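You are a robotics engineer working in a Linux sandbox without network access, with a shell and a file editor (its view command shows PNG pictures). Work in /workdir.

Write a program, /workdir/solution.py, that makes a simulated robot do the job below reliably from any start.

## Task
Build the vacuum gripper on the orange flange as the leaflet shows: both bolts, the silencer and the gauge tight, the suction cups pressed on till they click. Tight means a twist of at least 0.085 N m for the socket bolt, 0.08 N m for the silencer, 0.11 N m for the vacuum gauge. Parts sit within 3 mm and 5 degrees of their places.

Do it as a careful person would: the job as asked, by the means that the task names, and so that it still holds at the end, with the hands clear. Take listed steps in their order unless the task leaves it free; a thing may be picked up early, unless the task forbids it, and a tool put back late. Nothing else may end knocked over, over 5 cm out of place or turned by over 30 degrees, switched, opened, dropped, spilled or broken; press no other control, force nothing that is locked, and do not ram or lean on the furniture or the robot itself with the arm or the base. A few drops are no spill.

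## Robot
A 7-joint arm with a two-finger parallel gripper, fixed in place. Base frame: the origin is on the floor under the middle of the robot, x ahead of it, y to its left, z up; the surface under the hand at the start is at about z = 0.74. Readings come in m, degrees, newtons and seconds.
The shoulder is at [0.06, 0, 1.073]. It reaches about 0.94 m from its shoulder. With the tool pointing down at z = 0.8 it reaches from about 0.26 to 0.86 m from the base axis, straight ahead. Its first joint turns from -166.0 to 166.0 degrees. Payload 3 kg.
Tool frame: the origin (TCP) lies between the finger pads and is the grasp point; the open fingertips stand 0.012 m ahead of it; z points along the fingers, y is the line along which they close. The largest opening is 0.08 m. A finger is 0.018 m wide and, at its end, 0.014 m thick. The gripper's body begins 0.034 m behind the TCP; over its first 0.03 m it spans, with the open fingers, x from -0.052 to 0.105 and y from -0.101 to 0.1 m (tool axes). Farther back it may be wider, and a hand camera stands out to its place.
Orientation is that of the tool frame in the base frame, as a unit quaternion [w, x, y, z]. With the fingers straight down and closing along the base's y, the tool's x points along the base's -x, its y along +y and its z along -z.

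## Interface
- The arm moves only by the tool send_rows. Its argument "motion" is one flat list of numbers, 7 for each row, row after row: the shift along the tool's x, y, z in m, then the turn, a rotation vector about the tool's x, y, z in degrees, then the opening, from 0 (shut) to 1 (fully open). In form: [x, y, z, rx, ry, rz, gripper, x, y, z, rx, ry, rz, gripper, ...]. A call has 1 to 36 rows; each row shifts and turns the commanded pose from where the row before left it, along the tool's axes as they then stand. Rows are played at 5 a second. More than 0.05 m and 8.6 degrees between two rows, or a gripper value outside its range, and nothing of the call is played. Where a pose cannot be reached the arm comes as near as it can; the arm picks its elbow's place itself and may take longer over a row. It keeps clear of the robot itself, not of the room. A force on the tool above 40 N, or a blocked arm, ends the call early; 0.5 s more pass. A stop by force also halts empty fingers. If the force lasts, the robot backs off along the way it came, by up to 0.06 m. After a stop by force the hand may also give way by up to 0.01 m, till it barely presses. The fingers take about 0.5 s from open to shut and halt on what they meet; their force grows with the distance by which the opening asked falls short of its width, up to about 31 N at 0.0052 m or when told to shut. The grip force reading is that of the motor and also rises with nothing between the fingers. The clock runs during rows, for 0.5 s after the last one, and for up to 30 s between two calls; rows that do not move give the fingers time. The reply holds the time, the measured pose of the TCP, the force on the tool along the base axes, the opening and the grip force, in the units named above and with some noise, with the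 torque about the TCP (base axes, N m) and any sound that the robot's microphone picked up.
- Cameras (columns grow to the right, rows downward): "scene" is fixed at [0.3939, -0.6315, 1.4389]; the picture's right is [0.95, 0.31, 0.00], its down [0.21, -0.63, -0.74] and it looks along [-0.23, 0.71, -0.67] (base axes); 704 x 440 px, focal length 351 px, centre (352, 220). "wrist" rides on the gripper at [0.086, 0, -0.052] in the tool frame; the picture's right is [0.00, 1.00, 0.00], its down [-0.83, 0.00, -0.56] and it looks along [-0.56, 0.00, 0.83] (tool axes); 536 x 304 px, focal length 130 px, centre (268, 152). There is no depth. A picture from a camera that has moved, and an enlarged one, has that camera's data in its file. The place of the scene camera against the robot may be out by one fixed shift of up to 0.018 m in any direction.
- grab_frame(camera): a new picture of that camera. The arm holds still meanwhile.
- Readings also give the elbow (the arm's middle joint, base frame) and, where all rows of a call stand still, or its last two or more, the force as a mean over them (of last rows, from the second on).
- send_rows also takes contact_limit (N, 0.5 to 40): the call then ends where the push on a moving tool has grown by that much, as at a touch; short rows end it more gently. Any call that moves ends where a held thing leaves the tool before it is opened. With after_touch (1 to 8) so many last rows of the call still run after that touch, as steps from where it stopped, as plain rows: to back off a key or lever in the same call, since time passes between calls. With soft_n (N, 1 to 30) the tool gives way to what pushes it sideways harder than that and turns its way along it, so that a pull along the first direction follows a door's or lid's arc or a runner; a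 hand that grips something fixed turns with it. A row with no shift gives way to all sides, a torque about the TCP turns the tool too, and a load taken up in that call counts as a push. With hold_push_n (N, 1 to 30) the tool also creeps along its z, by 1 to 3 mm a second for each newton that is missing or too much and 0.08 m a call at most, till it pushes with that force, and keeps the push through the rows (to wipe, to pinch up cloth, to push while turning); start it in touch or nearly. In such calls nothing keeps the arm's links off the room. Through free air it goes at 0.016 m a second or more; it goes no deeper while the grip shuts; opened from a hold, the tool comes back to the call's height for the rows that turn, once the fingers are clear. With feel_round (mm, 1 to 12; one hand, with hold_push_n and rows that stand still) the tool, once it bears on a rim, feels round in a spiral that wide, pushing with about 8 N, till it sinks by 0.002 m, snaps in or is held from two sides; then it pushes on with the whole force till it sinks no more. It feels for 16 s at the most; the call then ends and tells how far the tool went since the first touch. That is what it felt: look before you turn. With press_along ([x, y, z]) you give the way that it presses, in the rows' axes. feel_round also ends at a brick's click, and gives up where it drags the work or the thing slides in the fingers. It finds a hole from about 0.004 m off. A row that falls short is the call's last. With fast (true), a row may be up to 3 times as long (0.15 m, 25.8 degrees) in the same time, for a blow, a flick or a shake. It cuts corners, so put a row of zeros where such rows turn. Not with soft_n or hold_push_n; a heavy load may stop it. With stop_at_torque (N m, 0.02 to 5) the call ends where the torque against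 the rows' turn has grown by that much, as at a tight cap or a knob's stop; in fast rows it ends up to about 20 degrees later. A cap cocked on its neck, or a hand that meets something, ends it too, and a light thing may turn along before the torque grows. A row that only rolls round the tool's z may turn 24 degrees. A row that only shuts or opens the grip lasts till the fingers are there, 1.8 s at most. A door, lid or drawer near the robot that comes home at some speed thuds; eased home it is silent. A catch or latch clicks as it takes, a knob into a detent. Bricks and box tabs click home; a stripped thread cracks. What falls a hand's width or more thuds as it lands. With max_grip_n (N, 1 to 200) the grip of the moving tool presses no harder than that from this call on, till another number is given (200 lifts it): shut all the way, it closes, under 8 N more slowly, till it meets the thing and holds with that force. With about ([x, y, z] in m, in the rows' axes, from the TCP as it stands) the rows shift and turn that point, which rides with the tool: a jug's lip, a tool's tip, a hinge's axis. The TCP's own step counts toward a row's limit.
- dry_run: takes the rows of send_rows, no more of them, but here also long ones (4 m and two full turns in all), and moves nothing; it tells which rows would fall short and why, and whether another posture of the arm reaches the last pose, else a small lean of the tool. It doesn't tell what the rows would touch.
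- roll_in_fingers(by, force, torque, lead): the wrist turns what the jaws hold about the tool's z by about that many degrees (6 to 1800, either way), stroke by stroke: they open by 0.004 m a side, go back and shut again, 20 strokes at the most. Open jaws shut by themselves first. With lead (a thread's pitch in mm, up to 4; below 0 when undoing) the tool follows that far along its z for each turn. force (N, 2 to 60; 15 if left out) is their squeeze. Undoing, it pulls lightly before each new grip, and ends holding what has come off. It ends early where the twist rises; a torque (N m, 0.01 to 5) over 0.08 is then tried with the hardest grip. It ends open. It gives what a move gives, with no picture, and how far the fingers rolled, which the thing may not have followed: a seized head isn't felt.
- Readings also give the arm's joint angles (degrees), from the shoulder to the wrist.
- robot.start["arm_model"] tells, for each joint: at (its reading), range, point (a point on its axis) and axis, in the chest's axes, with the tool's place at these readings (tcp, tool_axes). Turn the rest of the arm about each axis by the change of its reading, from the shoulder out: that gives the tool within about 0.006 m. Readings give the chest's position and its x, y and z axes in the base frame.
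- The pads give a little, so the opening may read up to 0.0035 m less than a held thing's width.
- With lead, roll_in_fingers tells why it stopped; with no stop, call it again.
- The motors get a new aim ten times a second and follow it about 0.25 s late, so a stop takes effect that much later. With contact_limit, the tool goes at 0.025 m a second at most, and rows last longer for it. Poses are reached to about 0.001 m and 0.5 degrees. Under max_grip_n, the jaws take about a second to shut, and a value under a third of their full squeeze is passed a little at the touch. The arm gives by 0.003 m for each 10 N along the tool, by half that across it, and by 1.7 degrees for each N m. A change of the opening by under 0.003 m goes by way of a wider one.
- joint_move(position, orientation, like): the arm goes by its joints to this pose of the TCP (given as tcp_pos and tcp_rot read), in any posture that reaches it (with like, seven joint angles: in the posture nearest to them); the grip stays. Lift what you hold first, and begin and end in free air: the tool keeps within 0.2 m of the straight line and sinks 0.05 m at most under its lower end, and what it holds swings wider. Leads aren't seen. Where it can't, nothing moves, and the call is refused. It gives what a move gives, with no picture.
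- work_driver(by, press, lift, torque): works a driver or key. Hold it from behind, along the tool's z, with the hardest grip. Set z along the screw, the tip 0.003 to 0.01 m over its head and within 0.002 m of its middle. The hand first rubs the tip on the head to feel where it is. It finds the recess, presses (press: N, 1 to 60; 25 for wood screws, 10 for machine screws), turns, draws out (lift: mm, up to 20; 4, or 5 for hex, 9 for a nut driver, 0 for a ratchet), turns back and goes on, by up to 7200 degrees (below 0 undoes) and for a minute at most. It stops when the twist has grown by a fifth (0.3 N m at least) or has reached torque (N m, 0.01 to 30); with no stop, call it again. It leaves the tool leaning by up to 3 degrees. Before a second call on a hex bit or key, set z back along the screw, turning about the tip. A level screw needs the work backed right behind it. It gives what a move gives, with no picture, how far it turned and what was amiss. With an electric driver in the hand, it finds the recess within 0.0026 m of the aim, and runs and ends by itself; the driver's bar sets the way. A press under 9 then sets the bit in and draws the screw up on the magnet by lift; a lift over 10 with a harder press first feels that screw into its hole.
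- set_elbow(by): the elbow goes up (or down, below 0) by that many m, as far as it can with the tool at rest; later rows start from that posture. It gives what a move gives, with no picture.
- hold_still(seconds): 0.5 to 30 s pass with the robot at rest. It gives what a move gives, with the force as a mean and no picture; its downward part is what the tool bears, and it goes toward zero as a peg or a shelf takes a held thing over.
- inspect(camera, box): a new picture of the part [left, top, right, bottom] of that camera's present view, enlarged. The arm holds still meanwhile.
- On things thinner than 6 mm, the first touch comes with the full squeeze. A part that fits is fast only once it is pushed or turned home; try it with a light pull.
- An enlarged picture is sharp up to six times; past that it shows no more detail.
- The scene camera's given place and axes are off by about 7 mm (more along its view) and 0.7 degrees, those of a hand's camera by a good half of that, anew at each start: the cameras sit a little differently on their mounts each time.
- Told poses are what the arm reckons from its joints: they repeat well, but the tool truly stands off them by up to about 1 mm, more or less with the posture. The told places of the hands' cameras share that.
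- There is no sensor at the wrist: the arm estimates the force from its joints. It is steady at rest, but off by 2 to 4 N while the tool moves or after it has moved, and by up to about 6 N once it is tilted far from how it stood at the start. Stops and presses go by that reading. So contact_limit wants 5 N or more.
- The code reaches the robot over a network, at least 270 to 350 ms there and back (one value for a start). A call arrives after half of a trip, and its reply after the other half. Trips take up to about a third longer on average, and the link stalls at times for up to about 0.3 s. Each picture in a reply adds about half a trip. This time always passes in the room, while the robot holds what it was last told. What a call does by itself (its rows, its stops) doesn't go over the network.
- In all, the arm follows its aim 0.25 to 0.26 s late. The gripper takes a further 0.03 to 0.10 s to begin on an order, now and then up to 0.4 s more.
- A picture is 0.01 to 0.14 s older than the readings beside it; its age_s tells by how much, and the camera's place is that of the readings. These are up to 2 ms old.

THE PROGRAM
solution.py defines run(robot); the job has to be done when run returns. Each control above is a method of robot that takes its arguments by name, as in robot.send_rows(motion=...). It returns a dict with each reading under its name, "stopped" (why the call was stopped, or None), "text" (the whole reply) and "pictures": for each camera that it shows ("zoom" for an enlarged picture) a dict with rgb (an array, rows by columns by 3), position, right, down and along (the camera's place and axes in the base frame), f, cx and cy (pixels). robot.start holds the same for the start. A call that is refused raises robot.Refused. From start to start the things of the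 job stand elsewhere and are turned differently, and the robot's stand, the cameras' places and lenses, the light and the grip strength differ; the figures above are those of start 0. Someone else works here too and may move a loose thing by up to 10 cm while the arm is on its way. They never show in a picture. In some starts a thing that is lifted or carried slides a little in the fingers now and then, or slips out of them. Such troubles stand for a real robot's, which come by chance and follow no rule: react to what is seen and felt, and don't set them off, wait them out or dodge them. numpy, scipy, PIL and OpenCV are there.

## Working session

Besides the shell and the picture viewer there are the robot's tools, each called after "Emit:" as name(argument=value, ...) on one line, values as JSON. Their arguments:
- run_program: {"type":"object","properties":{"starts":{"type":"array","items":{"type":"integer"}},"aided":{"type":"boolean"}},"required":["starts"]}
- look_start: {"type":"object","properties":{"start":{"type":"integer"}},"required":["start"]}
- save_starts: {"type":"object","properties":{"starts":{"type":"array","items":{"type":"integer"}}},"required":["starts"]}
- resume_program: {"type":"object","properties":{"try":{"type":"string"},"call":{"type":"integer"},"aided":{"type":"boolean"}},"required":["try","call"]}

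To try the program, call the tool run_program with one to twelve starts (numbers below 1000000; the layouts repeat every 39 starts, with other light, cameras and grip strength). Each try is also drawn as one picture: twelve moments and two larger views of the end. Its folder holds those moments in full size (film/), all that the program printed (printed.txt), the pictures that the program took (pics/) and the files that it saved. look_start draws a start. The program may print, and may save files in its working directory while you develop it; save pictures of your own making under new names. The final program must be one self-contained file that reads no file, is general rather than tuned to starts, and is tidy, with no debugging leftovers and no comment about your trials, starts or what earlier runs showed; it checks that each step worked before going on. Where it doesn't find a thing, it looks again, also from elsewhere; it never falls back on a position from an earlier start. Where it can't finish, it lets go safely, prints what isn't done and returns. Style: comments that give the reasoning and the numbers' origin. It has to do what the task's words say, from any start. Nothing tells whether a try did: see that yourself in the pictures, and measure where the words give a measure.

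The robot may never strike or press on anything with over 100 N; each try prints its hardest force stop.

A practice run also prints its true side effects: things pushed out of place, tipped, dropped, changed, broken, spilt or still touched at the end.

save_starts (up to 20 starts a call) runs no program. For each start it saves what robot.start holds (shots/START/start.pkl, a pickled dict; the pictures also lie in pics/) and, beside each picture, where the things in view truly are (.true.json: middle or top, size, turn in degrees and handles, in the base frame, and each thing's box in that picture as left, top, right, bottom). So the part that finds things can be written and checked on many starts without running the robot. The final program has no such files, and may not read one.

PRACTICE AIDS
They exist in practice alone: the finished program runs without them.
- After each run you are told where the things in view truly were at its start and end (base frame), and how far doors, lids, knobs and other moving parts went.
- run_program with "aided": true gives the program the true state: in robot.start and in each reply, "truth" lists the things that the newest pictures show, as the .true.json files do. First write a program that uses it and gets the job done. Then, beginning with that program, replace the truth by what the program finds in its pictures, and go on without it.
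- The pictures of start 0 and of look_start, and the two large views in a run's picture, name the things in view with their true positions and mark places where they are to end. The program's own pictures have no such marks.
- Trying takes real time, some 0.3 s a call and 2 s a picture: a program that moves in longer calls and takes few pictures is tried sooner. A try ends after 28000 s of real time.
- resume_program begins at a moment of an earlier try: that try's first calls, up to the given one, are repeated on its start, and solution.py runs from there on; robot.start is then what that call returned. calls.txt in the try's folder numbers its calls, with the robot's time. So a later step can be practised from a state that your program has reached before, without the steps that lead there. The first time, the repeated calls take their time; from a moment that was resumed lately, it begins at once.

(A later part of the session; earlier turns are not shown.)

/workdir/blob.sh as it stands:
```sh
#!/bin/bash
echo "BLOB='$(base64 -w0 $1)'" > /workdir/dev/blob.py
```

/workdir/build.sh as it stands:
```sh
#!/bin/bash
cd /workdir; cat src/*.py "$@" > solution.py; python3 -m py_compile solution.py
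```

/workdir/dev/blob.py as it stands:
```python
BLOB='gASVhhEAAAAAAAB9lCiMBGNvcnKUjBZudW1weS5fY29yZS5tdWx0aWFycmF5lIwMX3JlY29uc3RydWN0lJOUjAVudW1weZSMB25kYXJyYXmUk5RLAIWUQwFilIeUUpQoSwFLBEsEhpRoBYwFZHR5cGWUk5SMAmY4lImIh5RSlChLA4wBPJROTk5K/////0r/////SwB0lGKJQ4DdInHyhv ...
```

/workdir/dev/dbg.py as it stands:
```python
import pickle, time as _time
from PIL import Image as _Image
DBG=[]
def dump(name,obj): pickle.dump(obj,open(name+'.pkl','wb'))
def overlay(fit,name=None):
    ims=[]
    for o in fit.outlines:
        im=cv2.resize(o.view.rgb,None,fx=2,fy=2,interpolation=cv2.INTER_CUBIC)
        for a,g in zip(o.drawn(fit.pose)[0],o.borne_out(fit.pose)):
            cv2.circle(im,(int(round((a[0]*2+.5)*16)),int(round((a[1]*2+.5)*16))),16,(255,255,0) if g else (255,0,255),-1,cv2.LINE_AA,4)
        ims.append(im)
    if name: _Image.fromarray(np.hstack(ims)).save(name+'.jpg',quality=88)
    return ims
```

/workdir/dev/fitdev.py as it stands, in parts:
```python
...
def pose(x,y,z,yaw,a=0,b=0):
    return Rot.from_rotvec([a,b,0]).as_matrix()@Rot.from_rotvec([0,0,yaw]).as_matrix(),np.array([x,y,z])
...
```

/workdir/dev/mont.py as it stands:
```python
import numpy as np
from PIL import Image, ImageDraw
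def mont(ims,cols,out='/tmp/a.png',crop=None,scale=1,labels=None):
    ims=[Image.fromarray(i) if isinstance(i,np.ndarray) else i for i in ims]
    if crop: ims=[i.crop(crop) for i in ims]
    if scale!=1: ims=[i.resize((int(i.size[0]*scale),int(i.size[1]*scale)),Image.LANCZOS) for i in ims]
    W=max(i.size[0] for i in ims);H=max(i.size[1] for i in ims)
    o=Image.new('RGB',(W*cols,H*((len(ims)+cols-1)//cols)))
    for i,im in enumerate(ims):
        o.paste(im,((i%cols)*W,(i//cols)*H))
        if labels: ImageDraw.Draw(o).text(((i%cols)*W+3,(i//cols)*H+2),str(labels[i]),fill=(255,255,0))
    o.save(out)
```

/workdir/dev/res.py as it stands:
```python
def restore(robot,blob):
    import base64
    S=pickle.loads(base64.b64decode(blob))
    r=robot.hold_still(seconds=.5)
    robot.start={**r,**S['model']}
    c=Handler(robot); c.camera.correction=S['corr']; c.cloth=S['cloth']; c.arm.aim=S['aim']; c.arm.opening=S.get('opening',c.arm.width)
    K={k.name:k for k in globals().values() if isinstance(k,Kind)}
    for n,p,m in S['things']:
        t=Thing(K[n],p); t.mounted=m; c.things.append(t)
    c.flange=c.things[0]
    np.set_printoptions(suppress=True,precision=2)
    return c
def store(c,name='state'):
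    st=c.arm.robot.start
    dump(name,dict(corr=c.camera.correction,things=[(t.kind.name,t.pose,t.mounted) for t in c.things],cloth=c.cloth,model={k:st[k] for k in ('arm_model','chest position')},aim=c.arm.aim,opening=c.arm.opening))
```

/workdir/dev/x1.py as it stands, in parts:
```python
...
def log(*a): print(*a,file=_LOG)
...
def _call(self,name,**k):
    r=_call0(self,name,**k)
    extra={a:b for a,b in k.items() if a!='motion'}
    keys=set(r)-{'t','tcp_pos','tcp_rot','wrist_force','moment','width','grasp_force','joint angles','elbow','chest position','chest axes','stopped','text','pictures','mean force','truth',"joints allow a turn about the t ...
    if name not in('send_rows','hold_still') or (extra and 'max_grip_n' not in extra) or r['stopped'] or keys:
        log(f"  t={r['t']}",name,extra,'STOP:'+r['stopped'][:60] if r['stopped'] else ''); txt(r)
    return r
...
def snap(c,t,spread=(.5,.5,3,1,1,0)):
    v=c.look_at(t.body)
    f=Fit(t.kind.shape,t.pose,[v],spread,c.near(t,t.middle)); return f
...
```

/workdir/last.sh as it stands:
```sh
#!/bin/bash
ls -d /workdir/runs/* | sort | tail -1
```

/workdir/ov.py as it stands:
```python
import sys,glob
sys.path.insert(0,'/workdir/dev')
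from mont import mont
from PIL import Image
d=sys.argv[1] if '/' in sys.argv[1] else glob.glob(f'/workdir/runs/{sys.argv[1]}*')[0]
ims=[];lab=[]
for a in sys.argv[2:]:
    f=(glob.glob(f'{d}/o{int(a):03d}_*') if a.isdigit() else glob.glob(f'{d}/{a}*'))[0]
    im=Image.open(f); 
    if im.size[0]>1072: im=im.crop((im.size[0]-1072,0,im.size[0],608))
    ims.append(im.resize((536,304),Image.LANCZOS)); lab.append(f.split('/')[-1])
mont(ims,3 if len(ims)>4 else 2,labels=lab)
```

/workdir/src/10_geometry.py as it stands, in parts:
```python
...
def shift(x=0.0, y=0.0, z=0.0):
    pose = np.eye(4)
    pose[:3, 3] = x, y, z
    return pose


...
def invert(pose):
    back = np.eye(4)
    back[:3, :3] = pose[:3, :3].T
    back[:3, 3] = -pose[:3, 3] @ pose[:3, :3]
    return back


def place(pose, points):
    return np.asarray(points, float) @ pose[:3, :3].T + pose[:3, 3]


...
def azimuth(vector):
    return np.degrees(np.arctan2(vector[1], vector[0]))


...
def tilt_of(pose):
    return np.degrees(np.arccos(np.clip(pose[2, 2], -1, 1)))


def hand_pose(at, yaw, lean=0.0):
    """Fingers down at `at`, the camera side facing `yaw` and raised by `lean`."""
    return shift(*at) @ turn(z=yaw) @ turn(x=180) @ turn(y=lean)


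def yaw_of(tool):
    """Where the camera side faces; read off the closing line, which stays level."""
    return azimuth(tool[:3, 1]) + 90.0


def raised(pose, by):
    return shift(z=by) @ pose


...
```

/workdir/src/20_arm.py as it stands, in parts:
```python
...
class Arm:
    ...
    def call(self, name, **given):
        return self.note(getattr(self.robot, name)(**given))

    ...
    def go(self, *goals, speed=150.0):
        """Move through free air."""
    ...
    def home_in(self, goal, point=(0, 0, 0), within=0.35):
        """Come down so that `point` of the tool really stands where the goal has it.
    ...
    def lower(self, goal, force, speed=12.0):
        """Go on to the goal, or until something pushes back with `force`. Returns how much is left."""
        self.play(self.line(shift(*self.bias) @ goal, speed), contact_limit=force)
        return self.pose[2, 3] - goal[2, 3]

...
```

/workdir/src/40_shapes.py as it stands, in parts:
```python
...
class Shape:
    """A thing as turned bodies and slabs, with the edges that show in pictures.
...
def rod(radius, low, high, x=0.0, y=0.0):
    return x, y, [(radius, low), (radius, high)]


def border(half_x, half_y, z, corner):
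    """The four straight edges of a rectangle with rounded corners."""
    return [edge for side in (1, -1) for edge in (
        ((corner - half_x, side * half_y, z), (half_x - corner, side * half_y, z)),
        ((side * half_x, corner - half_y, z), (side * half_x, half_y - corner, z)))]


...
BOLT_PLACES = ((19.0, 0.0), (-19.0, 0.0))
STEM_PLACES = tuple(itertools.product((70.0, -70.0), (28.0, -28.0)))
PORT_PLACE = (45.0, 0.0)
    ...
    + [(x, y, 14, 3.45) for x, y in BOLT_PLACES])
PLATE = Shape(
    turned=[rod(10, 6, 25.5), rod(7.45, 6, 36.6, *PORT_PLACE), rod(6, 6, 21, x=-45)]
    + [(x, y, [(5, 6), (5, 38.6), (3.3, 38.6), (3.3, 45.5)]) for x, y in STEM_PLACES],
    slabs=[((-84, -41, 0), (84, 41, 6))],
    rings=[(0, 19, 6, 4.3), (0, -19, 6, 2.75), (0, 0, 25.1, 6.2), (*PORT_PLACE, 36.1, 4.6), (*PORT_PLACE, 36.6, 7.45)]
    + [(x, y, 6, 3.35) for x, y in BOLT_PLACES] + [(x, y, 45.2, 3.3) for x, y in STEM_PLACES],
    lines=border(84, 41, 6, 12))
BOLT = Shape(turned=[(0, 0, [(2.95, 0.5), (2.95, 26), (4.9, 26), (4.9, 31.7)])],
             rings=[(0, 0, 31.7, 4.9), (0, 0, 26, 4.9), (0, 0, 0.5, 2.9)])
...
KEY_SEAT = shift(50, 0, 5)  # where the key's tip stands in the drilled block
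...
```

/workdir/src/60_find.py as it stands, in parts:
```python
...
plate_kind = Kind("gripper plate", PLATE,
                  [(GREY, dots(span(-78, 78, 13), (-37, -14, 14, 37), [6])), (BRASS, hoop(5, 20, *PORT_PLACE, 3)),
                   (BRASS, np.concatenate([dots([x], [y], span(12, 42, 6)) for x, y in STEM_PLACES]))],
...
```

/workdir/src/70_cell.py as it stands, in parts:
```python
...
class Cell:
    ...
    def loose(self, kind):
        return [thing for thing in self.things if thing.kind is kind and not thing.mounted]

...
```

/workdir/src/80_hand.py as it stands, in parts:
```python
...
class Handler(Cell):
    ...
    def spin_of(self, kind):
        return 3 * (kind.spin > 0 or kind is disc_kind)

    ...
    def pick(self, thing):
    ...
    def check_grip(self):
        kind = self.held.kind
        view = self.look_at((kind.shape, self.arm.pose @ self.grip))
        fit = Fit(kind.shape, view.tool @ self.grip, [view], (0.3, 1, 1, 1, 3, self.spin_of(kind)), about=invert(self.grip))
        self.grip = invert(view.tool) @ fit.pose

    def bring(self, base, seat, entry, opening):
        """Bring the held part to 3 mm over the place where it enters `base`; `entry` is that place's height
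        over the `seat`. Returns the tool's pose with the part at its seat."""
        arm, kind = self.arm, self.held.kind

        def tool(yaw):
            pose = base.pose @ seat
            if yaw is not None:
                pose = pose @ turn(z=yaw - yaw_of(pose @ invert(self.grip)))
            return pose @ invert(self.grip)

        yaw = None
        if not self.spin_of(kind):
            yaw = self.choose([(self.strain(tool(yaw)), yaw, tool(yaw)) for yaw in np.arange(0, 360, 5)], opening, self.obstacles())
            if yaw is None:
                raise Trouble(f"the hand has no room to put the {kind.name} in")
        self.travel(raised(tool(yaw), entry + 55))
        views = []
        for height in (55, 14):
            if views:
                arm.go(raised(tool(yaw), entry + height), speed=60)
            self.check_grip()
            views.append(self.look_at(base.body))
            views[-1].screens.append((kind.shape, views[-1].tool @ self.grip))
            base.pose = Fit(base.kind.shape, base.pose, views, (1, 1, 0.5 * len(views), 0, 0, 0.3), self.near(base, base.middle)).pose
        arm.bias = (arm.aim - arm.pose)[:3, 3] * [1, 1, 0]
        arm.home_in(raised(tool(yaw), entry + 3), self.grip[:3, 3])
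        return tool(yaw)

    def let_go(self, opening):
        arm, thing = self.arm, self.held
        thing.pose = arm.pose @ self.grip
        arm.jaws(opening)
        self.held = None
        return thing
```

Emit:
resume_program(try="014_start0", call=122)

```text
start 0: the program ran to its end; ended at 344 s after 47 calls; force stops 0; side effects: vg key is still touched; picture: runs/016_start0/film.png
truly, at the start (base frame, m): adapter disc middle [0.29, 0.414, 0.747], turned 4.0 degrees; gripper plate middle [0.203, 0.615, 0.764], turned -175.0 degrees; ejector cartridge middle [0.406, 0.361, 0.758], turned 82.0 degrees; silencer middle [0.651, 0.285, 0.753], turned -34.0 degrees; vacuum gauge middle [0.484, 0.599, 0.753], turned -88.0 degrees; suction cup middle [0.587, 0.46, 0.753], turned -172.0 degrees; suction cup middle [0.373, 0.295, 0.753], turned 32.0 degrees; suction cup middle [0.534, 0.501, 0.753], turned 110.0 degrees; suction cup middle [0.675, 0.241, 0.753], turned -49.0 degrees; gauge stand middle [0.403, 0.601, 0.745], turned -45.0 degrees; hex key middle [0.618, 0.332, 0.793], turned -41.0 degrees; peg board middle [0.541, 0.279, 0.747], turned -45.0 degrees; drilled block middle [0.58, 0.365, 0.751], turned -41.0 degrees
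truly, at the end (base frame, m): gripper plate middle [0.439, 0.46, 0.827], turned -45.0 degrees; ejector cartridge middle [0.406, 0.361, 0.758], turned 82.0 degrees; socket bolt middle [0.425, 0.473, 0.803], turned 42.0 degrees; silencer middle [0.651, 0.285, 0.753], turned -34.0 degrees; vacuum gauge middle [0.484, 0.599, 0.753], turned -88.0 degrees; suction cup middle [0.587, 0.46, 0.753], turned -172.0 degrees; suction cup middle [0.373, 0.295, 0.753], turned 32.0 degrees; suction cup middle [0.534, 0.501, 0.753], turned 110.0 degrees; suction cup middle [0.675, 0.241, 0.753], turned -49.0 degrees; hex key middle [0.425, 0.473, 0.91], turned -132.0 degrees; gauge stand middle [0.403, 0.601, 0.745], turned -45.0 degrees; drilled block middle [0.58, 0.365, 0.751], turned -41.0 degrees; peg board middle [0.541, 0.279, 0.747], turned -45.0 degrees; leaflet middle [0.645, 0.67, 0.873], turned -47.0 degrees
```

```bash
cd /workdir && cat $(./last.sh)/log.txt | cut -c1-700; python3 ov.py $(./last.sh) 1 2 4 5 7 b-19
```

```text
  t=177.1 hold_still {'seconds': 0.5} 
     tcp_pos: [0.6192, 0.3325, 0.8929]; wrist_force: [1.2, 0.5, -0.7]; mean force: [1.19, 0.74, -0.41]; moment: [-0.16, 0.11, -0.06]; width: 0.0363; grasp_force: 0.0
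 o1 first_look KEY 0.74 [ 0.19 -0.29 -0.01  0.    0.   -0.02]
  t=182.3 hold_still {'seconds': 0.5} 
     tcp_pos: [0.6187, 0.3323, 0.8329]; wrist_force: [-0.4, 1.0, -0.4]; mean force: [-0.29, 1.21, -0.07]; moment: [-0.22, -0.12, -0.07]; width: 0.0363; grasp_force: 0.1
  t=185.8 hold_still {'seconds': 0.5} 
     tcp_pos: [0.6187, 0.3313, 0.8311]; wrist_force: [0.8, -0.8, 0.7]; mean force: [0.98, -0.44, 0.62]; moment: [0.03, -0.02, 0.05]; width: 0.0363; grasp_force: 0.1
  home_in [-0.09 -0.13 -0.72] bias [-0.72 -2.14 -1.08] 6.7s
 o2 pick KEY 0.78 [-0.15  0.5  -0.98  0.    0.   -0.02]
 o3 check_grip KEY 0.97 [-0.14  0.28 -0.97 -0.19  0.51 -0.4 ]
  t=191.9 hold_still {'seconds': 0.5} 
     tcp_pos: [0.6185, 0.3316, 0.8811]; wrist_force: [-2.3, 0.9, -0.5]; mean force: [-2.04, 1.1, -0.5]; moment: [-0.18, -0.26, -0.17]; width: 0.0176; grasp_force: 30.9
 o4 check_grip KEY 0.95 [-0.13 -0.03 -0.07 -0.06  0.03  0.08]
width 17.6 [ 0.02  0.64 86.48] [ 126.82 -126.91   -0.06]
  t=197.2 hold_still {'seconds': 0.5} 
     tcp_pos: [0.4531, 0.4471, 0.9657]; wrist_force: [1.9, 1.5, -0.3]; mean force: [1.73, 1.19, -0.37]; moment: [-0.22, 0.05, -0.05]; width: 0.0176; grasp_force: 31.0
 o5 check_grip KEY 0.94 [-0.11 -0.01  0.08  0.01 -0.2   0.  ]
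 o6 bring PLATE 0.83 [-0.07 -0.44  0.05  0.    0.    0.03]
 o7 check_grip KEY 0.85 [-0.05 -0.    0.12 -0.12  0.34  0.  ]
 o8 bring PLATE 0.82 [-0.06 -0.02  0.15  0.    0.   -0.  ]
  t=209.0 hold_still {'seconds': 0.5} 
     tcp_pos: [0.4532, 0.446, 0.9142]; wrist_force: [-1.1, 1.2, 2.1]; mean force: [-1.35, 1.45, 2.15]; moment: [-0.17, -0.15, 0.0]; width: 0.0176; grasp_force: 30.9
  home_in [-0.43  0.02  0.72] bias [ 0.15 -1.09  0.41] 14.0s
  t=269.9 work_driver {'by': 3600, 'press': 10, 'lift': 5, 'torque': 0.2} 
     tcp_pos: [0.4512, 0.4439, 0.9083]; wrist_force: [2.0, 0.8, -2.6]; moment: [-0.14, 0.11, -0.17]; width: 0.0176; grasp_force: 30.4; turned: 441.0
tip in plate [19.67 -0.39 16.74] 179.2315246563513
 o9 check_grip KEY 0.97 [-0.05 -0.    0.15  0.14 -0.05  0.  ]
 o10 bring PLATE 0.79 [-0.01  0.23  0.19  0.    0.    0.02]
 o11 check_grip KEY 0.80 [ 0.02  0.02 -0.04 -0.16  0.26  0.  ]
 o12 bring PLATE 0.79 [ 0.   -0.03  0.01  0.    0.    0.01]
  home_in [ 0.3  -0.12 -0.58] bias [-0.31 -0.5   0.  ] 2.5s
  t=341.3 work_driver {'by': 3600, 'press': 10, 'lift': 5, 'torque': 0.2} 
     tcp_pos: [0.4252, 0.4706, 0.9077]; wrist_force: [1.4, -0.7, 0.7]; moment: [0.01, 0.0, 0.01]; width: 0.0176; grasp_force: 30.6; turned: 451.0
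tip in plate [-18.47  -0.2   15.83] 179.58694342838942
```

View /tmp/a.png

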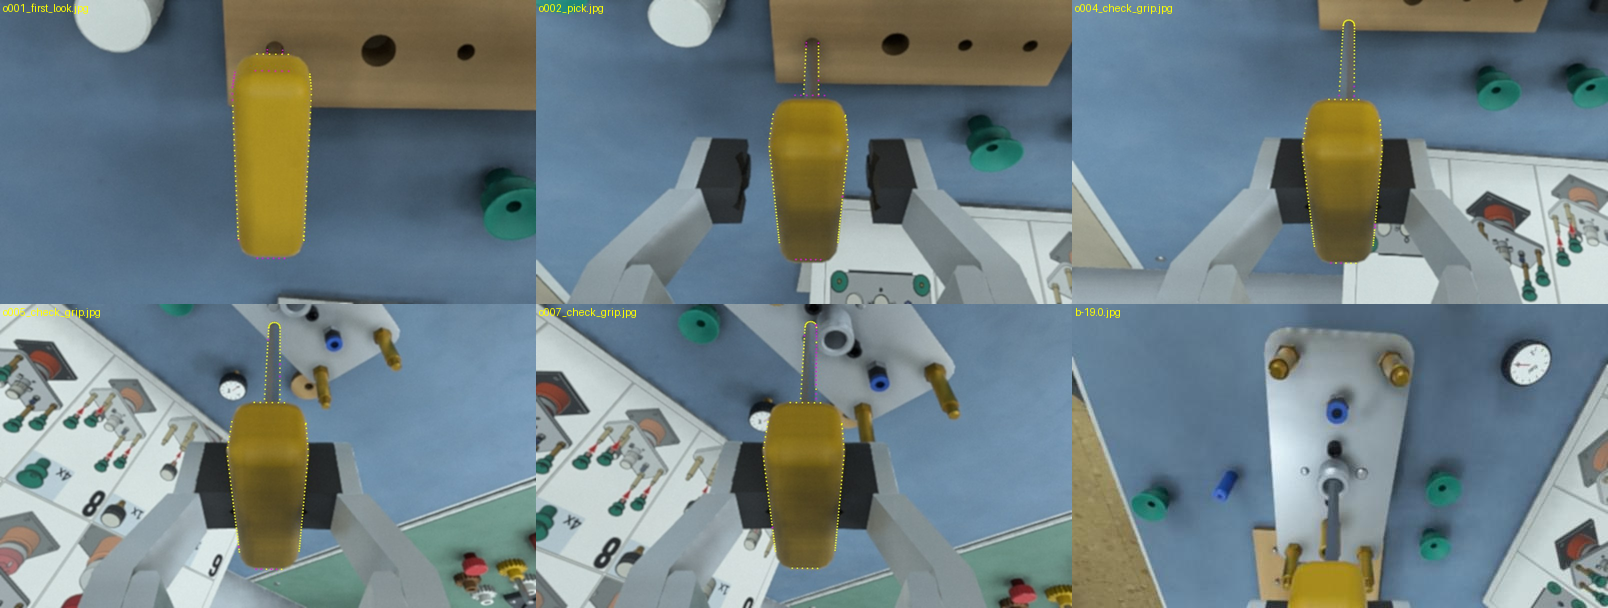

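```bash
cd /workdir && python3 - <<'E'
s=open('src/80_hand.py').read()
s=s.replace("def bring(self, base, seat, entry, opening):","def bring(self, base, seat, entry, opening, any_way=True):").replace("        if not self.spin_of(kind):\n            yaw","        if any_way:\n            yaw")
open('src/80_hand.py','w').write(s)
s=open('dev/x1.py').read()
s=s.replace("if name not in('send_rows','hold_still') or (extra and 'max_grip_n' not in extra)","if name not in('send_rows','hold_still') or (extra and 'max_grip_n' not in extra and 'seconds' not in extra)")
open('dev/x1.py','w').write(s)
E
cat > dev/r2.py <<'E'
def run(robot):
    c=restore(robot,BLOB); arm=c.arm
    P=[t for t in c.things if t.kind is plate_kind][0]; B=c.loose(block_kind)[0]
    k=c.loose(key_kind)[0]
    c.pick(k); home=invert(B.pose)@k.pose; log('home',home[:3,3]); home[:3,3]=KEY_SEAT[:3,3]
    for x,y in BOLT_PLACES:
        T=c.bring(P,shift(x,y,17),3,18)
        for i in range(6):
            t0=_time.time()
            r=arm.call('work_driver',by=3600,press=10,lift=5,torque=0.2); arm.aim=arm.pose.copy()
            tip=place(invert(P.pose)@arm.pose@c.grip,(0,0,0))
            log('tip in plate',tip,tilt_of(arm.pose),r['stopped'],list(r)[-6:],_time.time()-t0)
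            if r['stopped'] or r['t']-tt<50 if i else 0: break
            tt=r['t']
            arm.go(hand_pose(place(P.pose,(x,y,tip[2]+6)),yaw_of(arm.pose))@shift(*-c.grip[:3,3]),speed=20)
        arm.go(raised(arm.aim,40),speed=40)
    T=c.bring(B,home,17,36,False)
    log('left',arm.lower(raised(T,-2),7))
    c.let_go(36); arm.go(raised(arm.aim,50),speed=60)
    t=c.loose(cartridge_kind)[0]; c.pick(t)
    T=c.bring(P,shift(z=0),26,20)
    log('left',arm.lower(raised(T,1),8))
    c.let_go(20).mounted=True; arm.go(raised(arm.aim,50),speed=60)
    log('cart in plate',(invert(P.pose)@snap(c,t,(.2,.2,5,0,0,0)).pose)[:3,3])
    store(c)
E
./build.sh dev/dbg.py dev/x1.py dev/res.py dev/blob.py dev/r2.py; rm /tmp/a.png
```

```text
(no output)
```

Emit:
resume_program(try="014_start0", call=122)

```text
start 0: the program ran to its end; ended at 553 s after 87 calls; force stops 0; side effects: none; picture: runs/017_start0/film.png
truly, at the start (base frame, m): adapter disc middle [0.29, 0.414, 0.747], turned 4.0 degrees; gripper plate middle [0.203, 0.615, 0.764], turned -175.0 degrees; ejector cartridge middle [0.406, 0.361, 0.758], turned 82.0 degrees; silencer middle [0.651, 0.285, 0.753], turned -34.0 degrees; vacuum gauge middle [0.484, 0.599, 0.753], turned -88.0 degrees; suction cup middle [0.587, 0.46, 0.753], turned -172.0 degrees; suction cup middle [0.373, 0.295, 0.753], turned 32.0 degrees; suction cup middle [0.534, 0.501, 0.753], turned 110.0 degrees; suction cup middle [0.675, 0.241, 0.753], turned -49.0 degrees; gauge stand middle [0.403, 0.601, 0.745], turned -45.0 degrees; hex key middle [0.618, 0.332, 0.793], turned -41.0 degrees; peg board middle [0.541, 0.279, 0.747], turned -45.0 degrees; drilled block middle [0.58, 0.365, 0.751], turned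 -41.0 degrees
truly, at the end (base frame, m): gripper plate middle [0.439, 0.46, 0.827], turned -45.0 degrees; ejector cartridge middle [0.438, 0.46, 0.829], turned 107.0 degrees; socket bolt middle [0.452, 0.446, 0.801], turned 47.0 degrees; socket bolt middle [0.425, 0.473, 0.801], turned -128.0 degrees; silencer middle [0.651, 0.285, 0.753], turned -34.0 degrees; vacuum gauge middle [0.484, 0.599, 0.753], turned -88.0 degrees; suction cup middle [0.587, 0.46, 0.753], turned -172.0 degrees; suction cup middle [0.373, 0.295, 0.753], turned 32.0 degrees; suction cup middle [0.534, 0.501, 0.753], turned 110.0 degrees; suction cup middle [0.675, 0.241, 0.753], turned -49.0 degrees; gauge stand middle [0.403, 0.601, 0.745], turned -45.0 degrees; drilled block middle [0.58, 0.365, 0.751], turned -42.0 degrees; hex key middle [0.617, 0.329, 0.793], turned -41.0 degrees; peg board middle [0.541, 0.279, 0.747], turned -45.0 degrees; leaflet middle [0.645, 0.67, 0.873], turned -47.0 degrees
```

```bash
cd /workdir && cat $(./last.sh)/log.txt | grep -v "check_grip\|bring PL" | cut -c1-500; tail -1 $(./last.sh)/calls.txt
```

```text
 o1 first_look KEY 0.74 [ 0.19 -0.29 -0.01  0.    0.   -0.02]
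  home_in [ 0.21 -0.13  0.48] bias [-0.51 -1.77 -0.  ] 2.0s
 o2 pick KEY 0.87 [-0.04  0.51 -0.97  0.    0.    0.04]
home [49.71  0.71  4.02]
  home_in [0.11 0.13 0.47] bias [-0.23 -1.04  0.36] 7.2s
  t=261.9 work_driver {'by': 3600, 'press': 10, 'lift': 5, 'torque': 0.2} 
     tcp_pos: [0.4513, 0.4449, 0.9102]; wrist_force: [0.8, 0.9, -1.8]; moment: [-0.16, -0.05, -0.1]; width: 0.0176; grasp_force: 31.3; turned: 352.0
tip in plate [19.31 -0.55 17.18] 179.48734082235714 None ['joint angles', 'elbow', 'chest position', 'chest axes', 'turned', 'pictures'] 55.434635400772095
  t=317.2 work_driver {'by': 3600, 'press': 10, 'lift': 5, 'torque': 0.2} 
     tcp_pos: [0.4516, 0.4447, 0.908]; wrist_force: [1.9, 0.8, -0.1]; moment: [-0.08, 0.22, -0.09]; width: 0.0176; grasp_force: 30.9; turned: 722.0
tip in plate [19.91 -0.57 14.98] 179.33162147666368 None ['joint angles', 'elbow', 'chest position', 'chest axes', 'turned', 'pictures'] 68.54441404342651
  t=344.2 work_driver {'by': 3600, 'press': 10, 'lift': 5, 'torque': 0.2} STOP:the twist has grown
     tcp_pos: [0.4518, 0.4443, 0.901]; wrist_force: [2.1, -0.8, -1.2]; moment: [-0.01, 0.09, -0.05]; width: 0.0176; grasp_force: 31.1; turned: 171.0; stopped: the twist has grown
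tip in plate [19.1   0.5   7.99] 179.02109846252307 the twist has grown ['joint angles', 'elbow', 'chest position', 'chest axes', 'turned', 'pictures'] 31.46924591064453
  home_in [-0.15 -0.24  0.01] bias [ 0.32 -0.27 -0.  ] 2.5s
  t=411.7 work_driver {'by': 3600, 'press': 10, 'lift': 5, 'torque': 0.2} 
     tcp_pos: [0.4266, 0.4712, 0.9097]; wrist_force: [0.4, 2.0, -0.9]; moment: [-0.15, -0.07, -0.19]; width: 0.0176; grasp_force: 31.1; turned: 441.0
tip in plate [-17.77   0.3   16.01] 180.0 None ['joint angles', 'elbow', 'chest position', 'chest axes', 'turned', 'pictures'] 48.66821098327637
  t=467.5 work_driver {'by': 3600, 'press': 10, 'lift': 5, 'torque': 0.2} 
     tcp_pos: [0.4255, 0.4711, 0.9071]; wrist_force: [0.4, 1.3, -0.1]; moment: [-0.19, -0.01, -0.12]; width: 0.0176; grasp_force: 30.6; turned: 784.0
tip in plate [-17.45  -0.26  13.41] 179.30283207582158 None ['joint angles', 'elbow', 'chest position', 'chest axes', 'turned', 'pictures'] 64.05013871192932
  t=490.2 work_driver {'by': 3600, 'press': 10, 'lift': 5, 'torque': 0.2} STOP:the twist has grown
     tcp_pos: [0.4251, 0.4718, 0.9012]; wrist_force: [-0.6, 0.5, 0.3]; moment: [-0.08, -0.12, -0.06]; width: 0.0176; grasp_force: 31.0; turned: 111.0; stopped: the twist has grown
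tip in plate [-19.74   0.75   7.52] 178.7190248896251 the twist has grown ['joint angles', 'elbow', 'chest position', 'chest axes', 'turned', 'pictures'] 26.290496110916138
 o13 bring BLOCK 1.00 [-0.27 -0.39  0.38  0.    0.   -0.03]
 o15 bring BLOCK 0.97 [-0.13 -0.03  0.07  0.    0.    0.01]
  home_in [-0.18  0.2  -0.1 ] bias [-1.1  -1.25  0.9 ] 9.8s
  t=512.5 send_rows {'contact_limit': 7} 
     tcp_pos: [0.6182, 0.3306, 0.8327]; wrist_force: [0.4, 0.5, 2.1]; moment: [-0.03, -0.09, -0.04]; width: 0.0176; grasp_force: 30.8
left 0.7981728090443312
 o16 first_look CARTRIDGE 1.00 [ 0.15 -0.01  0.25  0.    0.    0.  ]
  home_in [0.   0.25 0.3 ] bias [-0.41 -0.69  0.7 ] 4.5s
 o17 pick CARTRIDGE 0.97 [-0.06  0.01 -0.01  0.    0.    0.  ]
  home_in [-0.53 -0.28  0.01] bias [-1.25 -1.3   0.15] 11.8s
  t=548.9 send_rows {'contact_limit': 8} STOP:stopped in row 12: the force on the tool changed by as much 
     tcp_pos: [0.439, 0.4592, 0.8505]; wrist_force: [0.0, -0.7, 1.5]; moment: [-0.03, -0.12, -0.11]; width: 0.011; grasp_force: 31.4
left 5.313079404554969
 o23 snap CARTRIDGE 0.99 [ 0.07 -0.01  0.32  0.    0.    0.  ]
cart in plate [-0.15  0.05  6.63]
209 552.4 s inspect
```

```bash
cd /workdir
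python3 - <<'E'
s=open('src/40_shapes.py').read()
a=s.index('PLATE = Shape('); b=s.index('BOLT = Shape(')
s=s[:a]+'''PLATE = Shape(
    turned=[rod(10, 7, 26.5), rod(7.45, 7, 37.6, *PORT_PLACE), rod(6, 7, 22, x=-45)]
    + [(x, y, [(5, 7), (5, 39.6), (3.3, 39.6), (3.3, 46.5)]) for x, y in STEM_PLACES],
    slabs=[((-84, -41, 0), (84, 41, 7))],
    rings=[(0, 19, 7, 4.3), (0, -19, 7, 2.75), (0, 0, 26.1, 6.2), (*PORT_PLACE, 37.1, 4.6), (*PORT_PLACE, 37.6, 7.45)]
    + [(x, y, 7, 3.35) for x, y in BOLT_PLACES] + [(x, y, 46.2, 3.3) for x, y in STEM_PLACES],
    lines=border(84, 41, 7, 12))
'''+s[b:]
open('src/40_shapes.py','w').write(s)
s=open('src/60_find.py').read()
s=s.replace("(-37, -14, 14, 37), [6])","(-37, -14, 14, 37), [7])")
open('src/60_find.py','w').write(s)
E
./blob.sh runs/017_start0/state.pkl
cat > dev/r2.py <<'E'
def run(robot):
    c=restore(robot,BLOB); arm=c.arm
    P=[t for t in c.things if t.kind is plate_kind][0]; log('plate z',P.pose[2,3]); P.pose=raised(P.pose,-1)
    def where(t): log(t.kind.name,(invert(P.pose)@snap(c,t,(.3,.3,5,0,0,0)).pose)[:3,3])
    t=c.loose(cartridge_kind+0 if 0 else silencer_kind)[0]; c.pick(t); log('grip',arm.width,c.grip[:3,3])
    T=c.bring(P,shift(z=18),25,35)
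    log('left',arm.lower(raised(T,0),8),P.pose[2,3])
    t.pose=arm.pose@c.grip; where(t)
    for i in range(6):
        t0=_time.time()
        r=arm.call('roll_in_fingers',by=360,force=15,torque=.14,lead=1.5); arm.aim=arm.pose.copy(); arm.opening=arm.width
        t.pose=arm.pose@c.grip; where(t); log(_time.time()-t0)
        if r['stopped']: break
    c.held=None; t.mounted=True; arm.go(raised(arm.aim,50),speed=60); where(t)
    t=c.loose(gauge_kind)[0]; c.pick(t); log('grip',arm.width,c.grip[:3,3])
    T=c.bring(P,shift(45,0,23),15,38)
    log('left',arm.lower(raised(T,0),8))
    t.pose=arm.pose@c.grip; where(t)
    for i in range(6):
        r=arm.call('roll_in_fingers',by=360,force=15,torque=.17,lead=1.0); arm.aim=arm.pose.copy(); arm.opening=arm.width
        t.pose=arm.pose@c.grip; where(t)
        if r['stopped']: break
    c.held=None; t.mounted=True; arm.go(raised(arm.aim,50),speed=60); where(t)
    store(c)
E
./build.sh dev/dbg.py dev/x1.py dev/res.py dev/blob.py dev/r2.py
```

```text
(no output)
```

Emit:
resume_program(try="017_start0", call=209)

```text
start 0: the program ran to its end; ended at 803 s after 63 calls; force stops 0; side effects: none; picture: runs/018_start0/film.png
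truly, at the start (base frame, m): adapter disc middle [0.29, 0.414, 0.747], turned 4.0 degrees; gripper plate middle [0.203, 0.615, 0.764], turned -175.0 degrees; ejector cartridge middle [0.406, 0.361, 0.758], turned 82.0 degrees; silencer middle [0.651, 0.285, 0.753], turned -34.0 degrees; vacuum gauge middle [0.484, 0.599, 0.753], turned -88.0 degrees; suction cup middle [0.587, 0.46, 0.753], turned -172.0 degrees; suction cup middle [0.373, 0.295, 0.753], turned 32.0 degrees; suction cup middle [0.534, 0.501, 0.753], turned 110.0 degrees; suction cup middle [0.675, 0.241, 0.753], turned -49.0 degrees; gauge stand middle [0.403, 0.601, 0.745], turned -45.0 degrees; hex key middle [0.618, 0.332, 0.793], turned -41.0 degrees; peg board middle [0.541, 0.279, 0.747], turned -45.0 degrees; drilled block middle [0.58, 0.365, 0.751], turned -41.0 degrees
truly, at the end (base frame, m): gripper plate middle [0.439, 0.46, 0.827], turned -45.0 degrees; socket bolt middle [0.452, 0.446, 0.801], turned 47.0 degrees; socket bolt middle [0.425, 0.473, 0.801], turned -128.0 degrees; silencer middle [0.439, 0.46, 0.837], turned 71.0 degrees; vacuum gauge middle [0.471, 0.428, 0.85], turned -56.0 degrees; suction cup middle [0.587, 0.46, 0.753], turned -172.0 degrees; suction cup middle [0.373, 0.295, 0.753], turned 32.0 degrees; suction cup middle [0.534, 0.501, 0.753], turned 110.0 degrees; suction cup middle [0.675, 0.241, 0.753], turned -49.0 degrees; hex key middle [0.617, 0.329, 0.793], turned -41.0 degrees; drilled block middle [0.58, 0.365, 0.751], turned -42.0 degrees; peg board middle [0.541, 0.279, 0.747], turned -45.0 degrees; gauge stand middle [0.403, 0.601, 0.745], turned -45.0 degrees; leaflet middle [0.645, 0.67, 0.873], turned -47.0 degrees
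```

```bash
cd /workdir && cat $(./last.sh)/log.txt | cut -c1-400; tail -1 $(./last.sh)/calls.txt
```

```text
plate z 805.0833275056298
 o1 first_look SILENCER 0.85 [-0.04 -0.04  0.24  0.    0.    0.  ]
  home_in [0.1  0.39 0.23] bias [ 0.1  -0.09 -0.  ] 2.0s
 o2 pick SILENCER 0.86 [ 0.12 -0.04 -0.25  0.    0.    0.  ]
 o3 check_grip SILENCER 0.79 [-0.02  0.09 -0.14 -0.03 -0.18  0.  ]
grip 25.3 [-4.42  0.1  23.85]
 o4 check_grip SILENCER 0.63 [ 0.01  0.02 -0.01  0.08 -0.03  0.  ]
 o5 bring PLATE 0.79 [ 0.18  0.24 -0.04  0.    0.    0.06]
 o6 check_grip SILENCER 0.71 [ 0.    0.01 -0.01 -0.07  0.02  0.  ]
 o7 bring PLATE 0.79 [-0.04 -0.   -0.21  0.    0.    0.02]
  home_in [-0.43  0.22  0.84] bias [-0.02  0.27  0.81] 7.3s
  t=583.7 send_rows {'contact_limit': 8} STOP:stopped in row 12: the force on the tool changed by as much 
     tcp_pos: [0.4391, 0.4591, 0.8517]; wrist_force: [-0.6, 0.8, 1.2]; moment: [-0.16, -0.23, -0.07]; width: 0.0253; grasp_force: 30.6
left 5.644454488844758 803.831969460353
 o8 snap SILENCER 0.70 [ 0.   -0.33 -0.27  0.    0.    0.  ]
silencer [ 0.04  0.   23.37]
  t=614.6 roll_in_fingers {'by': 360, 'force': 15, 'torque': 0.14, 'lead': 1.5} 
     tcp_pos: [0.4389, 0.4605, 0.8529]; wrist_force: [-0.7, -0.3, -1.0]; mean force: [-1.03, -0.53, -1.3]; moment: [-0.01, -0.1, -0.11]; width: 0.0396; grasp_force: 0.0; fingers rolled: 360.0; strokes: 4
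 o9 snap SILENCER 0.34 [-0.1  -0.21 -0.92  0.    0.    0.  ]
silencer [-1.16  0.69 23.92]
33.129016160964966
  t=645.0 roll_in_fingers {'by': 360, 'force': 15, 'torque': 0.14, 'lead': 1.5} 
     tcp_pos: [0.4391, 0.4613, 0.8556]; wrist_force: [-0.5, 0.2, 2.5]; mean force: [-0.36, 0.54, 2.72]; moment: [-0.05, -0.13, -0.13]; width: 0.0403; grasp_force: 0.0; fingers rolled: 360.0; strokes: 4
 o10 snap SILENCER 0.20 [-0.09 -0.24  1.53  0.    0.    0.  ]
silencer [-1.26  1.5  29.08]
32.91196131706238
  t=674.2 roll_in_fingers {'by': 360, 'force': 15, 'torque': 0.14, 'lead': 1.5} 
     tcp_pos: [0.4388, 0.4613, 0.8571]; wrist_force: [0.5, 0.5, -0.5]; mean force: [0.27, 0.4, -0.62]; moment: [-0.21, -0.14, -0.05]; width: 0.0398; grasp_force: 0.0; fingers rolled: 360.0; strokes: 4
 o11 snap SILENCER 0.33 [-0.15 -0.32 -0.41  0.    0.    0.  ]
silencer [-1.34  1.44 28.64]
29.93737506866455
  t=686.7 roll_in_fingers {'by': 360, 'force': 15, 'torque': 0.14, 'lead': 1.5} STOP:the twist at the wrist rose to the torque asked for
     tcp_pos: [0.4389, 0.4612, 0.8571]; wrist_force: [-0.5, 0.9, 2.4]; mean force: [-0.58, 0.82, 2.3]; moment: [-0.17, -0.17, 0.03]; width: 0.0389; grasp_force: 0.1; fingers rolled: 2.0; strokes: 2; stopped: the twist at the wrist rose to the torque asked for
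 o12 snap SILENCER 0.31 [-0.03 -0.03 -0.8   0.    0.    0.  ]
silencer [-0.68  2.05 28.28]
13.302656650543213
 o13 snap SILENCER 0.27 [-0.02  0.09 -1.26  0.    0.    0.  ]
silencer [-0.75  1.99 27.82]
 o14 first_look GAUGE 0.90 [ 0.11 -0.77  0.9   0.    0.    0.  ]
  home_in [ 0.08  0.07 -0.94] bias [-0.18  0.53  0.  ] 2.0s
 o15 pick GAUGE 0.76 [-0.22  0.22 -0.43  0.    0.    0.  ]
 o16 check_grip GAUGE 0.74 [ 0.19  0.06 -0.35  0.09  0.06  0.  ]
grip 27.5 [ 0.01  0.01 27.72]
 o17 check_grip GAUGE 0.66 [ 0.09  0.01 -0.07 -0.01 -0.11  0.  ]
 o18 bring PLATE 0.68 [ 0.04 -0.11  0.04  0.    0.   -0.08]
 o19 check_grip GAUGE 0.76 [0.03 0.   0.01 0.   0.21 0.  ]
 o20 bring PLATE 0.72 [-0.15 -0.    0.03  0.    0.   -0.03]
  home_in [-0.02 -0.58  0.14] bias [0.32 0.1  0.78] 9.4s
  t=716.4 send_rows {'contact_limit': 8} STOP:stopped in row 5: the force on the tool changed by as much a
     tcp_pos: [0.4709, 0.4272, 0.8674]; wrist_force: [0.7, -1.5, 2.0]; moment: [0.05, -0.2, 0.01]; width: 0.0275; grasp_force: 31.1
left 12.838428984853408
 o21 snap GAUGE 0.76 [ 0.26 -0.02 -0.35  0.    0.    0.  ]
vacuum gauge [45.27 -0.25 35.49]
  t=736.2 roll_in_fingers {'by': 360, 'force': 15, 'torque': 0.17, 'lead': 1.0} 
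     tcp_pos: [0.4707, 0.4267, 0.8666]; wrist_force: [0.8, -2.1, -0.9]; mean force: [0.7, -1.02, -1.03]; moment: [0.11, -0.15, 0.0]; width: 0.044; grasp_force: 0.0; fingers rolled: 360.0; strokes: 3
 o22 snap GAUGE 0.80 [-0.71 -0.17 -0.12  0.    0.    0.  ]
vacuum gauge [45.11  0.02 34.92]
  t=764.1 roll_in_fingers {'by': 360, 'force': 15, 'torque': 0.17, 'lead': 1.0} 
     tcp_pos: [0.4712, 0.4266, 0.866]; wrist_force: [0.3, 1.0, 1.6]; mean force: [-0.14, 1.07, 0.98]; moment: [-0.17, -0.21, -0.02]; width: 0.044; grasp_force: 0.1; fingers rolled: 360.0; strokes: 3
 o23 snap GAUGE 0.80 [-0.26 -0.22 -0.95  0.    0.    0.  ]
vacuum gauge [45.38 -0.3  33.49]
  t=799.8 roll_in_fingers {'by': 360, 'force': 15, 'torque': 0.17, 'lead': 1.0} STOP:the twist at the wrist rose to the torque asked for
     tcp_pos: [0.4713, 0.427, 0.866]; wrist_force: [-0.3, 1.0, -1.7]; mean force: [-0.55, 0.81, -1.6]; moment: [-0.15, -0.1, -0.04]; width: 0.0431; grasp_force: 0.0; fingers rolled: 317.0; strokes: 4; stopped: the twist at the wrist rose to the torque asked for
 o24 snap GAUGE 0.79 [-0.1  -0.02 -1.69  0.    0.    0.  ]
vacuum gauge [45.58 -0.46 32.75]
 o25 snap GAUGE 0.85 [-0.07 -0.02 -1.76  0.    0.    0.  ]
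vacuum gauge [45.6  -0.49 32.68]
272 802.4 s inspect
```

```bash
cd /workdir
./blob.sh runs/018_start0/state.pkl
cat >> dev/res.py <<'E'
def tr(c,name):
    r=c.arm.robot.grab_frame(camera='wrist'); T=r.get('truth') or []
    T=T['things'] if isinstance(T,dict) else T
    return [(t['centre'],t['yaw'],t['tilt'],{k:v for k,v in t.items() if k not in('name','centre','size','yaw','tilt','foot_top_z','box')}) for t in T if t['name']==name]
E
cat > dev/r2.py <<'E'
def run(robot):
    c=restore(robot,BLOB); arm=c.arm
    P=[t for t in c.things if t.kind is plate_kind][0]
    for kind,xy,z,op in ((gauge_kind,PORT_PLACE,32.6+28,39),(silencer_kind,(0,0),19.5+27,36)):
        arm.opening=op
        T=hand_pose(place(P.pose,(*xy,z)),azimuth(P.pose[:,0])+180+60)
        arm.go(raised(arm.aim,20),raised(T,60)); arm.bias*=0; arm.home_in(T)
        log(tr(c,kind.name))
        for tq in (.15,.2,.3,.4,.55,.8):
            r=arm.call('roll_in_fingers',by=90,force=15,torque=tq,lead=1.0); arm.aim=arm.pose.copy(); arm.opening=arm.width
            log(tr(c,kind.name))
        arm.go(raised(arm.aim,50),speed=60)
E
./build.sh dev/dbg.py dev/x1.py dev/res.py dev/blob.py dev/r2.py
```

```text
(no output)
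```

Emit:
resume_program(try="018_start0", call=272, aided=true)

```text
start 0: the program crashed; ended at 913 s after 24 calls; force stops 0; side effects: vg gauge is still touched; picture: runs/019_start0/film.png
truly, at the start (base frame, m): adapter disc middle [0.29, 0.414, 0.747], turned 4.0 degrees; gripper plate middle [0.203, 0.615, 0.764], turned -175.0 degrees; ejector cartridge middle [0.406, 0.361, 0.758], turned 82.0 degrees; silencer middle [0.651, 0.285, 0.753], turned -34.0 degrees; vacuum gauge middle [0.484, 0.599, 0.753], turned -88.0 degrees; suction cup middle [0.587, 0.46, 0.753], turned -172.0 degrees; suction cup middle [0.373, 0.295, 0.753], turned 32.0 degrees; suction cup middle [0.534, 0.501, 0.753], turned 110.0 degrees; suction cup middle [0.675, 0.241, 0.753], turned -49.0 degrees; gauge stand middle [0.403, 0.601, 0.745], turned -45.0 degrees; hex key middle [0.618, 0.332, 0.793], turned -41.0 degrees; peg board middle [0.541, 0.279, 0.747], turned -45.0 degrees; drilled block middle [0.58, 0.365, 0.751], turned -41.0 degrees
truly, at the end (base frame, m): gripper plate middle [0.439, 0.46, 0.827], turned -45.0 degrees; socket bolt middle [0.452, 0.446, 0.801], turned 47.0 degrees; socket bolt middle [0.425, 0.473, 0.801], turned -128.0 degrees; silencer middle [0.439, 0.46, 0.837], turned 71.0 degrees; vacuum gauge middle [0.47, 0.428, 0.85], turned -59.0 degrees; suction cup middle [0.587, 0.46, 0.753], turned -172.0 degrees; suction cup middle [0.373, 0.295, 0.753], turned 32.0 degrees; suction cup middle [0.534, 0.501, 0.753], turned 110.0 degrees; suction cup middle [0.675, 0.241, 0.753], turned -49.0 degrees; gauge stand middle [0.403, 0.601, 0.745], turned -45.0 degrees; drilled block middle [0.58, 0.365, 0.751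], turned -42.0 degrees; hex key middle [0.617, 0.329, 0.793], turned -41.0 degrees; peg board middle [0.541, 0.279, 0.747], turned -45.0 degrees; leaflet middle [0.645, 0.67, 0.873], turned -47.0 degrees
Traceback (most recent call last):
  File "solution.py", line 1224, in run
    arm.go(raised(arm.aim,20),raised(T,60)); arm.bias*=0; arm.home_in(T)
                                                          ~~~~~~~~~~~^^^
  File "solution.py", line 1191, in _h
    t=self.reply['t']; _h0(self,goal,point,within); log('  home_in',(place(self.pose,point)-place(goal,point)).round(2),'bias',self.bias.round(2),f"{self.reply['t']-t:.1f}s")
                       ~~~^^^^^^^^^^^^^^^^^^^^^^^^
  File "solution.py", line 222, in home_in
    self.go(shift(*self.bias) @ goal, speed=20)
    ~~~~~~~^^^^^^^^^^^^^^^^^^^^^^^^^^^^^^^^^^^^
  File "solution.py", line 210, in go
    raise Trouble(f"the arm did not get where it was sent ({stopped or 'it fell short'})")
<run_path>.Trouble: the arm did not get where it was sent (it fell short)
```

```bash
cd /workdir && cat $(./last.sh)/log.txt | sed 's/tcp_pos.*mean force/../; s/roll_in_fingers.*force.: 15,//' | cut -c1-300; tail -1 $(./last.sh)/calls.txt
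```

```text
  home_in [-0.07  0.37 -0.8 ] bias [ 0.07 -0.37 -0.2 ] 6.0s
[([0.471, 0.428, 0.85], -56.0, 0, {})]
  t=822.8  'torque': 0.15, 'lead': 1.0} STOP:the twist at the wrist rose to the torque asked for
     ..: [-0.63, -0.59, -0.69]; moment: [0.03, -0.23, -0.11]; width: 0.0433; grasp_force: 0.0; fingers rolled: 1.0; strokes: 2; stopped: the twist at the wrist rose to the torque asked for
[([0.471, 0.428, 0.85], -55.0, 0, {})]
  t=835.2  'torque': 0.2, 'lead': 1.0} STOP:the twist at the wrist rose to the torque asked for
     ..: [-0.34, -0.43, 0.35]; moment: [-0.01, -0.25, -0.12]; width: 0.044; grasp_force: 0.1; fingers rolled: 2.0; strokes: 2; stopped: the twist at the wrist rose to the torque asked for
[([0.471, 0.428, 0.85], -57.0, 0, {})]
  t=847.6  'torque': 0.3, 'lead': 1.0} STOP:the twist at the wrist rose to the torque asked for
     ..: [-0.84, -0.32, 0.1]; moment: [-0.04, -0.3, -0.06]; width: 0.0429; grasp_force: 0.1; fingers rolled: 2.0; strokes: 2; stopped: the twist at the wrist rose to the torque asked for
[([0.471, 0.428, 0.85], -57.0, 0, {})]
  t=864.5  'torque': 0.4, 'lead': 1.0} 
     ..: [0.56, 0.39, 0.17]; moment: [-0.1, -0.13, 0.04]; width: 0.0431; grasp_force: 0.0; fingers rolled: 90.0; strokes: 2
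[([0.47, 0.428, 0.85], -59.0, 0, {})]
  t=880.0  'torque': 0.55, 'lead': 1.0} 
     ..: [-1.48, 0.54, 0.57]; moment: [-0.12, -0.31, -0.05]; width: 0.044; grasp_force: 0.0; fingers rolled: 90.0; strokes: 2
[([0.47, 0.428, 0.85], -59.0, 0, {})]
  t=901.0  'torque': 0.8, 'lead': 1.0} 
     ..: [1.05, -1.53, 0.68]; moment: [0.03, -0.01, -0.14]; width: 0.0431; grasp_force: 0.1; fingers rolled: 90.0; strokes: 2
[([0.47, 0.428, 0.85], -59.0, 0, {})]
296 913.3 s hold_still
```

```bash
cd /workdir
cat > dev/r2.py <<'E'
def run(robot):
    c=restore(robot,BLOB); arm=c.arm
    P=[t for t in c.things if t.kind is plate_kind][0]
    for t in c.things:
        if t.kind is silencer_kind: t.pose=P.pose@shift(z=19.5)
        if t.kind is gauge_kind: t.pose=P.pose@shift(45,0,32.6)
    def where(t): log(t.kind.name,(invert(P.pose)@snap(c,t,(.3,.3,5,0,0,0)).pose)[:3,3])
    for t,(x,y) in zip(c.loose(cup_kind)[:2],STEM_PLACES):
        c.pick(t); log('grip',arm.width,c.grip[:3,3])
        T=c.bring(P,shift(x,y,39.6),7,39)
        for f in (8,14,20,28):
            log('left',arm.lower(raised(T,-8),f,speed=6))
            c.check_grip(); log('cup',(invert(P.pose)@arm.pose@c.grip)[:3,3])
        c.let_go(39).mounted=True; arm.go(raised(arm.aim,50),speed=60); where(t)
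    store(c)
E
./build.sh dev/dbg.py dev/x1.py dev/res.py dev/blob.py dev/r2.py
```

```text
(no output)
```

Emit:
resume_program(try="018_start0", call=272)

```text
start 0: the program crashed; ended at 847 s after 29 calls; force stops 0; side effects: none; picture: runs/020_start0/film.png
truly, at the start (base frame, m): adapter disc middle [0.29, 0.414, 0.747], turned 4.0 degrees; gripper plate middle [0.203, 0.615, 0.764], turned -175.0 degrees; ejector cartridge middle [0.406, 0.361, 0.758], turned 82.0 degrees; silencer middle [0.651, 0.285, 0.753], turned -34.0 degrees; vacuum gauge middle [0.484, 0.599, 0.753], turned -88.0 degrees; suction cup middle [0.587, 0.46, 0.753], turned -172.0 degrees; suction cup middle [0.373, 0.295, 0.753], turned 32.0 degrees; suction cup middle [0.534, 0.501, 0.753], turned 110.0 degrees; suction cup middle [0.675, 0.241, 0.753], turned -49.0 degrees; gauge stand middle [0.403, 0.601, 0.745], turned -45.0 degrees; hex key middle [0.618, 0.332, 0.793], turned -41.0 degrees; peg board middle [0.541, 0.279, 0.747], turned -45.0 degrees; drilled block middle [0.58, 0.365, 0.751], turned -41.0 degrees
truly, at the end (base frame, m): gripper plate middle [0.439, 0.46, 0.827], turned -45.0 degrees; socket bolt middle [0.452, 0.446, 0.801], turned 47.0 degrees; silencer middle [0.439, 0.46, 0.837], turned 71.0 degrees; vacuum gauge middle [0.471, 0.428, 0.85], turned -56.0 degrees; suction cup middle [0.56, 0.525, 0.753], turned -144.0 degrees; suction cup middle [0.373, 0.295, 0.753], turned 32.0 degrees; suction cup middle [0.508, 0.43, 0.857], turned -125.0 degrees; suction cup middle [0.675, 0.241, 0.753], turned -49.0 degrees; drilled block middle [0.58, 0.365, 0.751], turned -42.0 degrees; hex key middle [0.617, 0.329, 0.793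], turned -41.0 degrees; peg board middle [0.541, 0.279, 0.747], turned -45.0 degrees; leaflet middle [0.645, 0.67, 0.873], turned -47.0 degrees; gauge stand middle [0.403, 0.601, 0.745], turned -45.0 degrees
Traceback (most recent call last):
  File "solution.py", line 1226, in run
    c.pick(t); log('grip',arm.width,c.grip[:3,3])
    ~~~~~~^^^
  File "solution.py", line 1091, in pick
    views = [self.first_look(thing)]
             ~~~~~~~~~~~~~~~^^^^^^^
  File "solution.py", line 1082, in first_look
    raise Moved(f"the {kind.name} is not where it was")
<run_path>.Moved: the suction cup is not where it was
```

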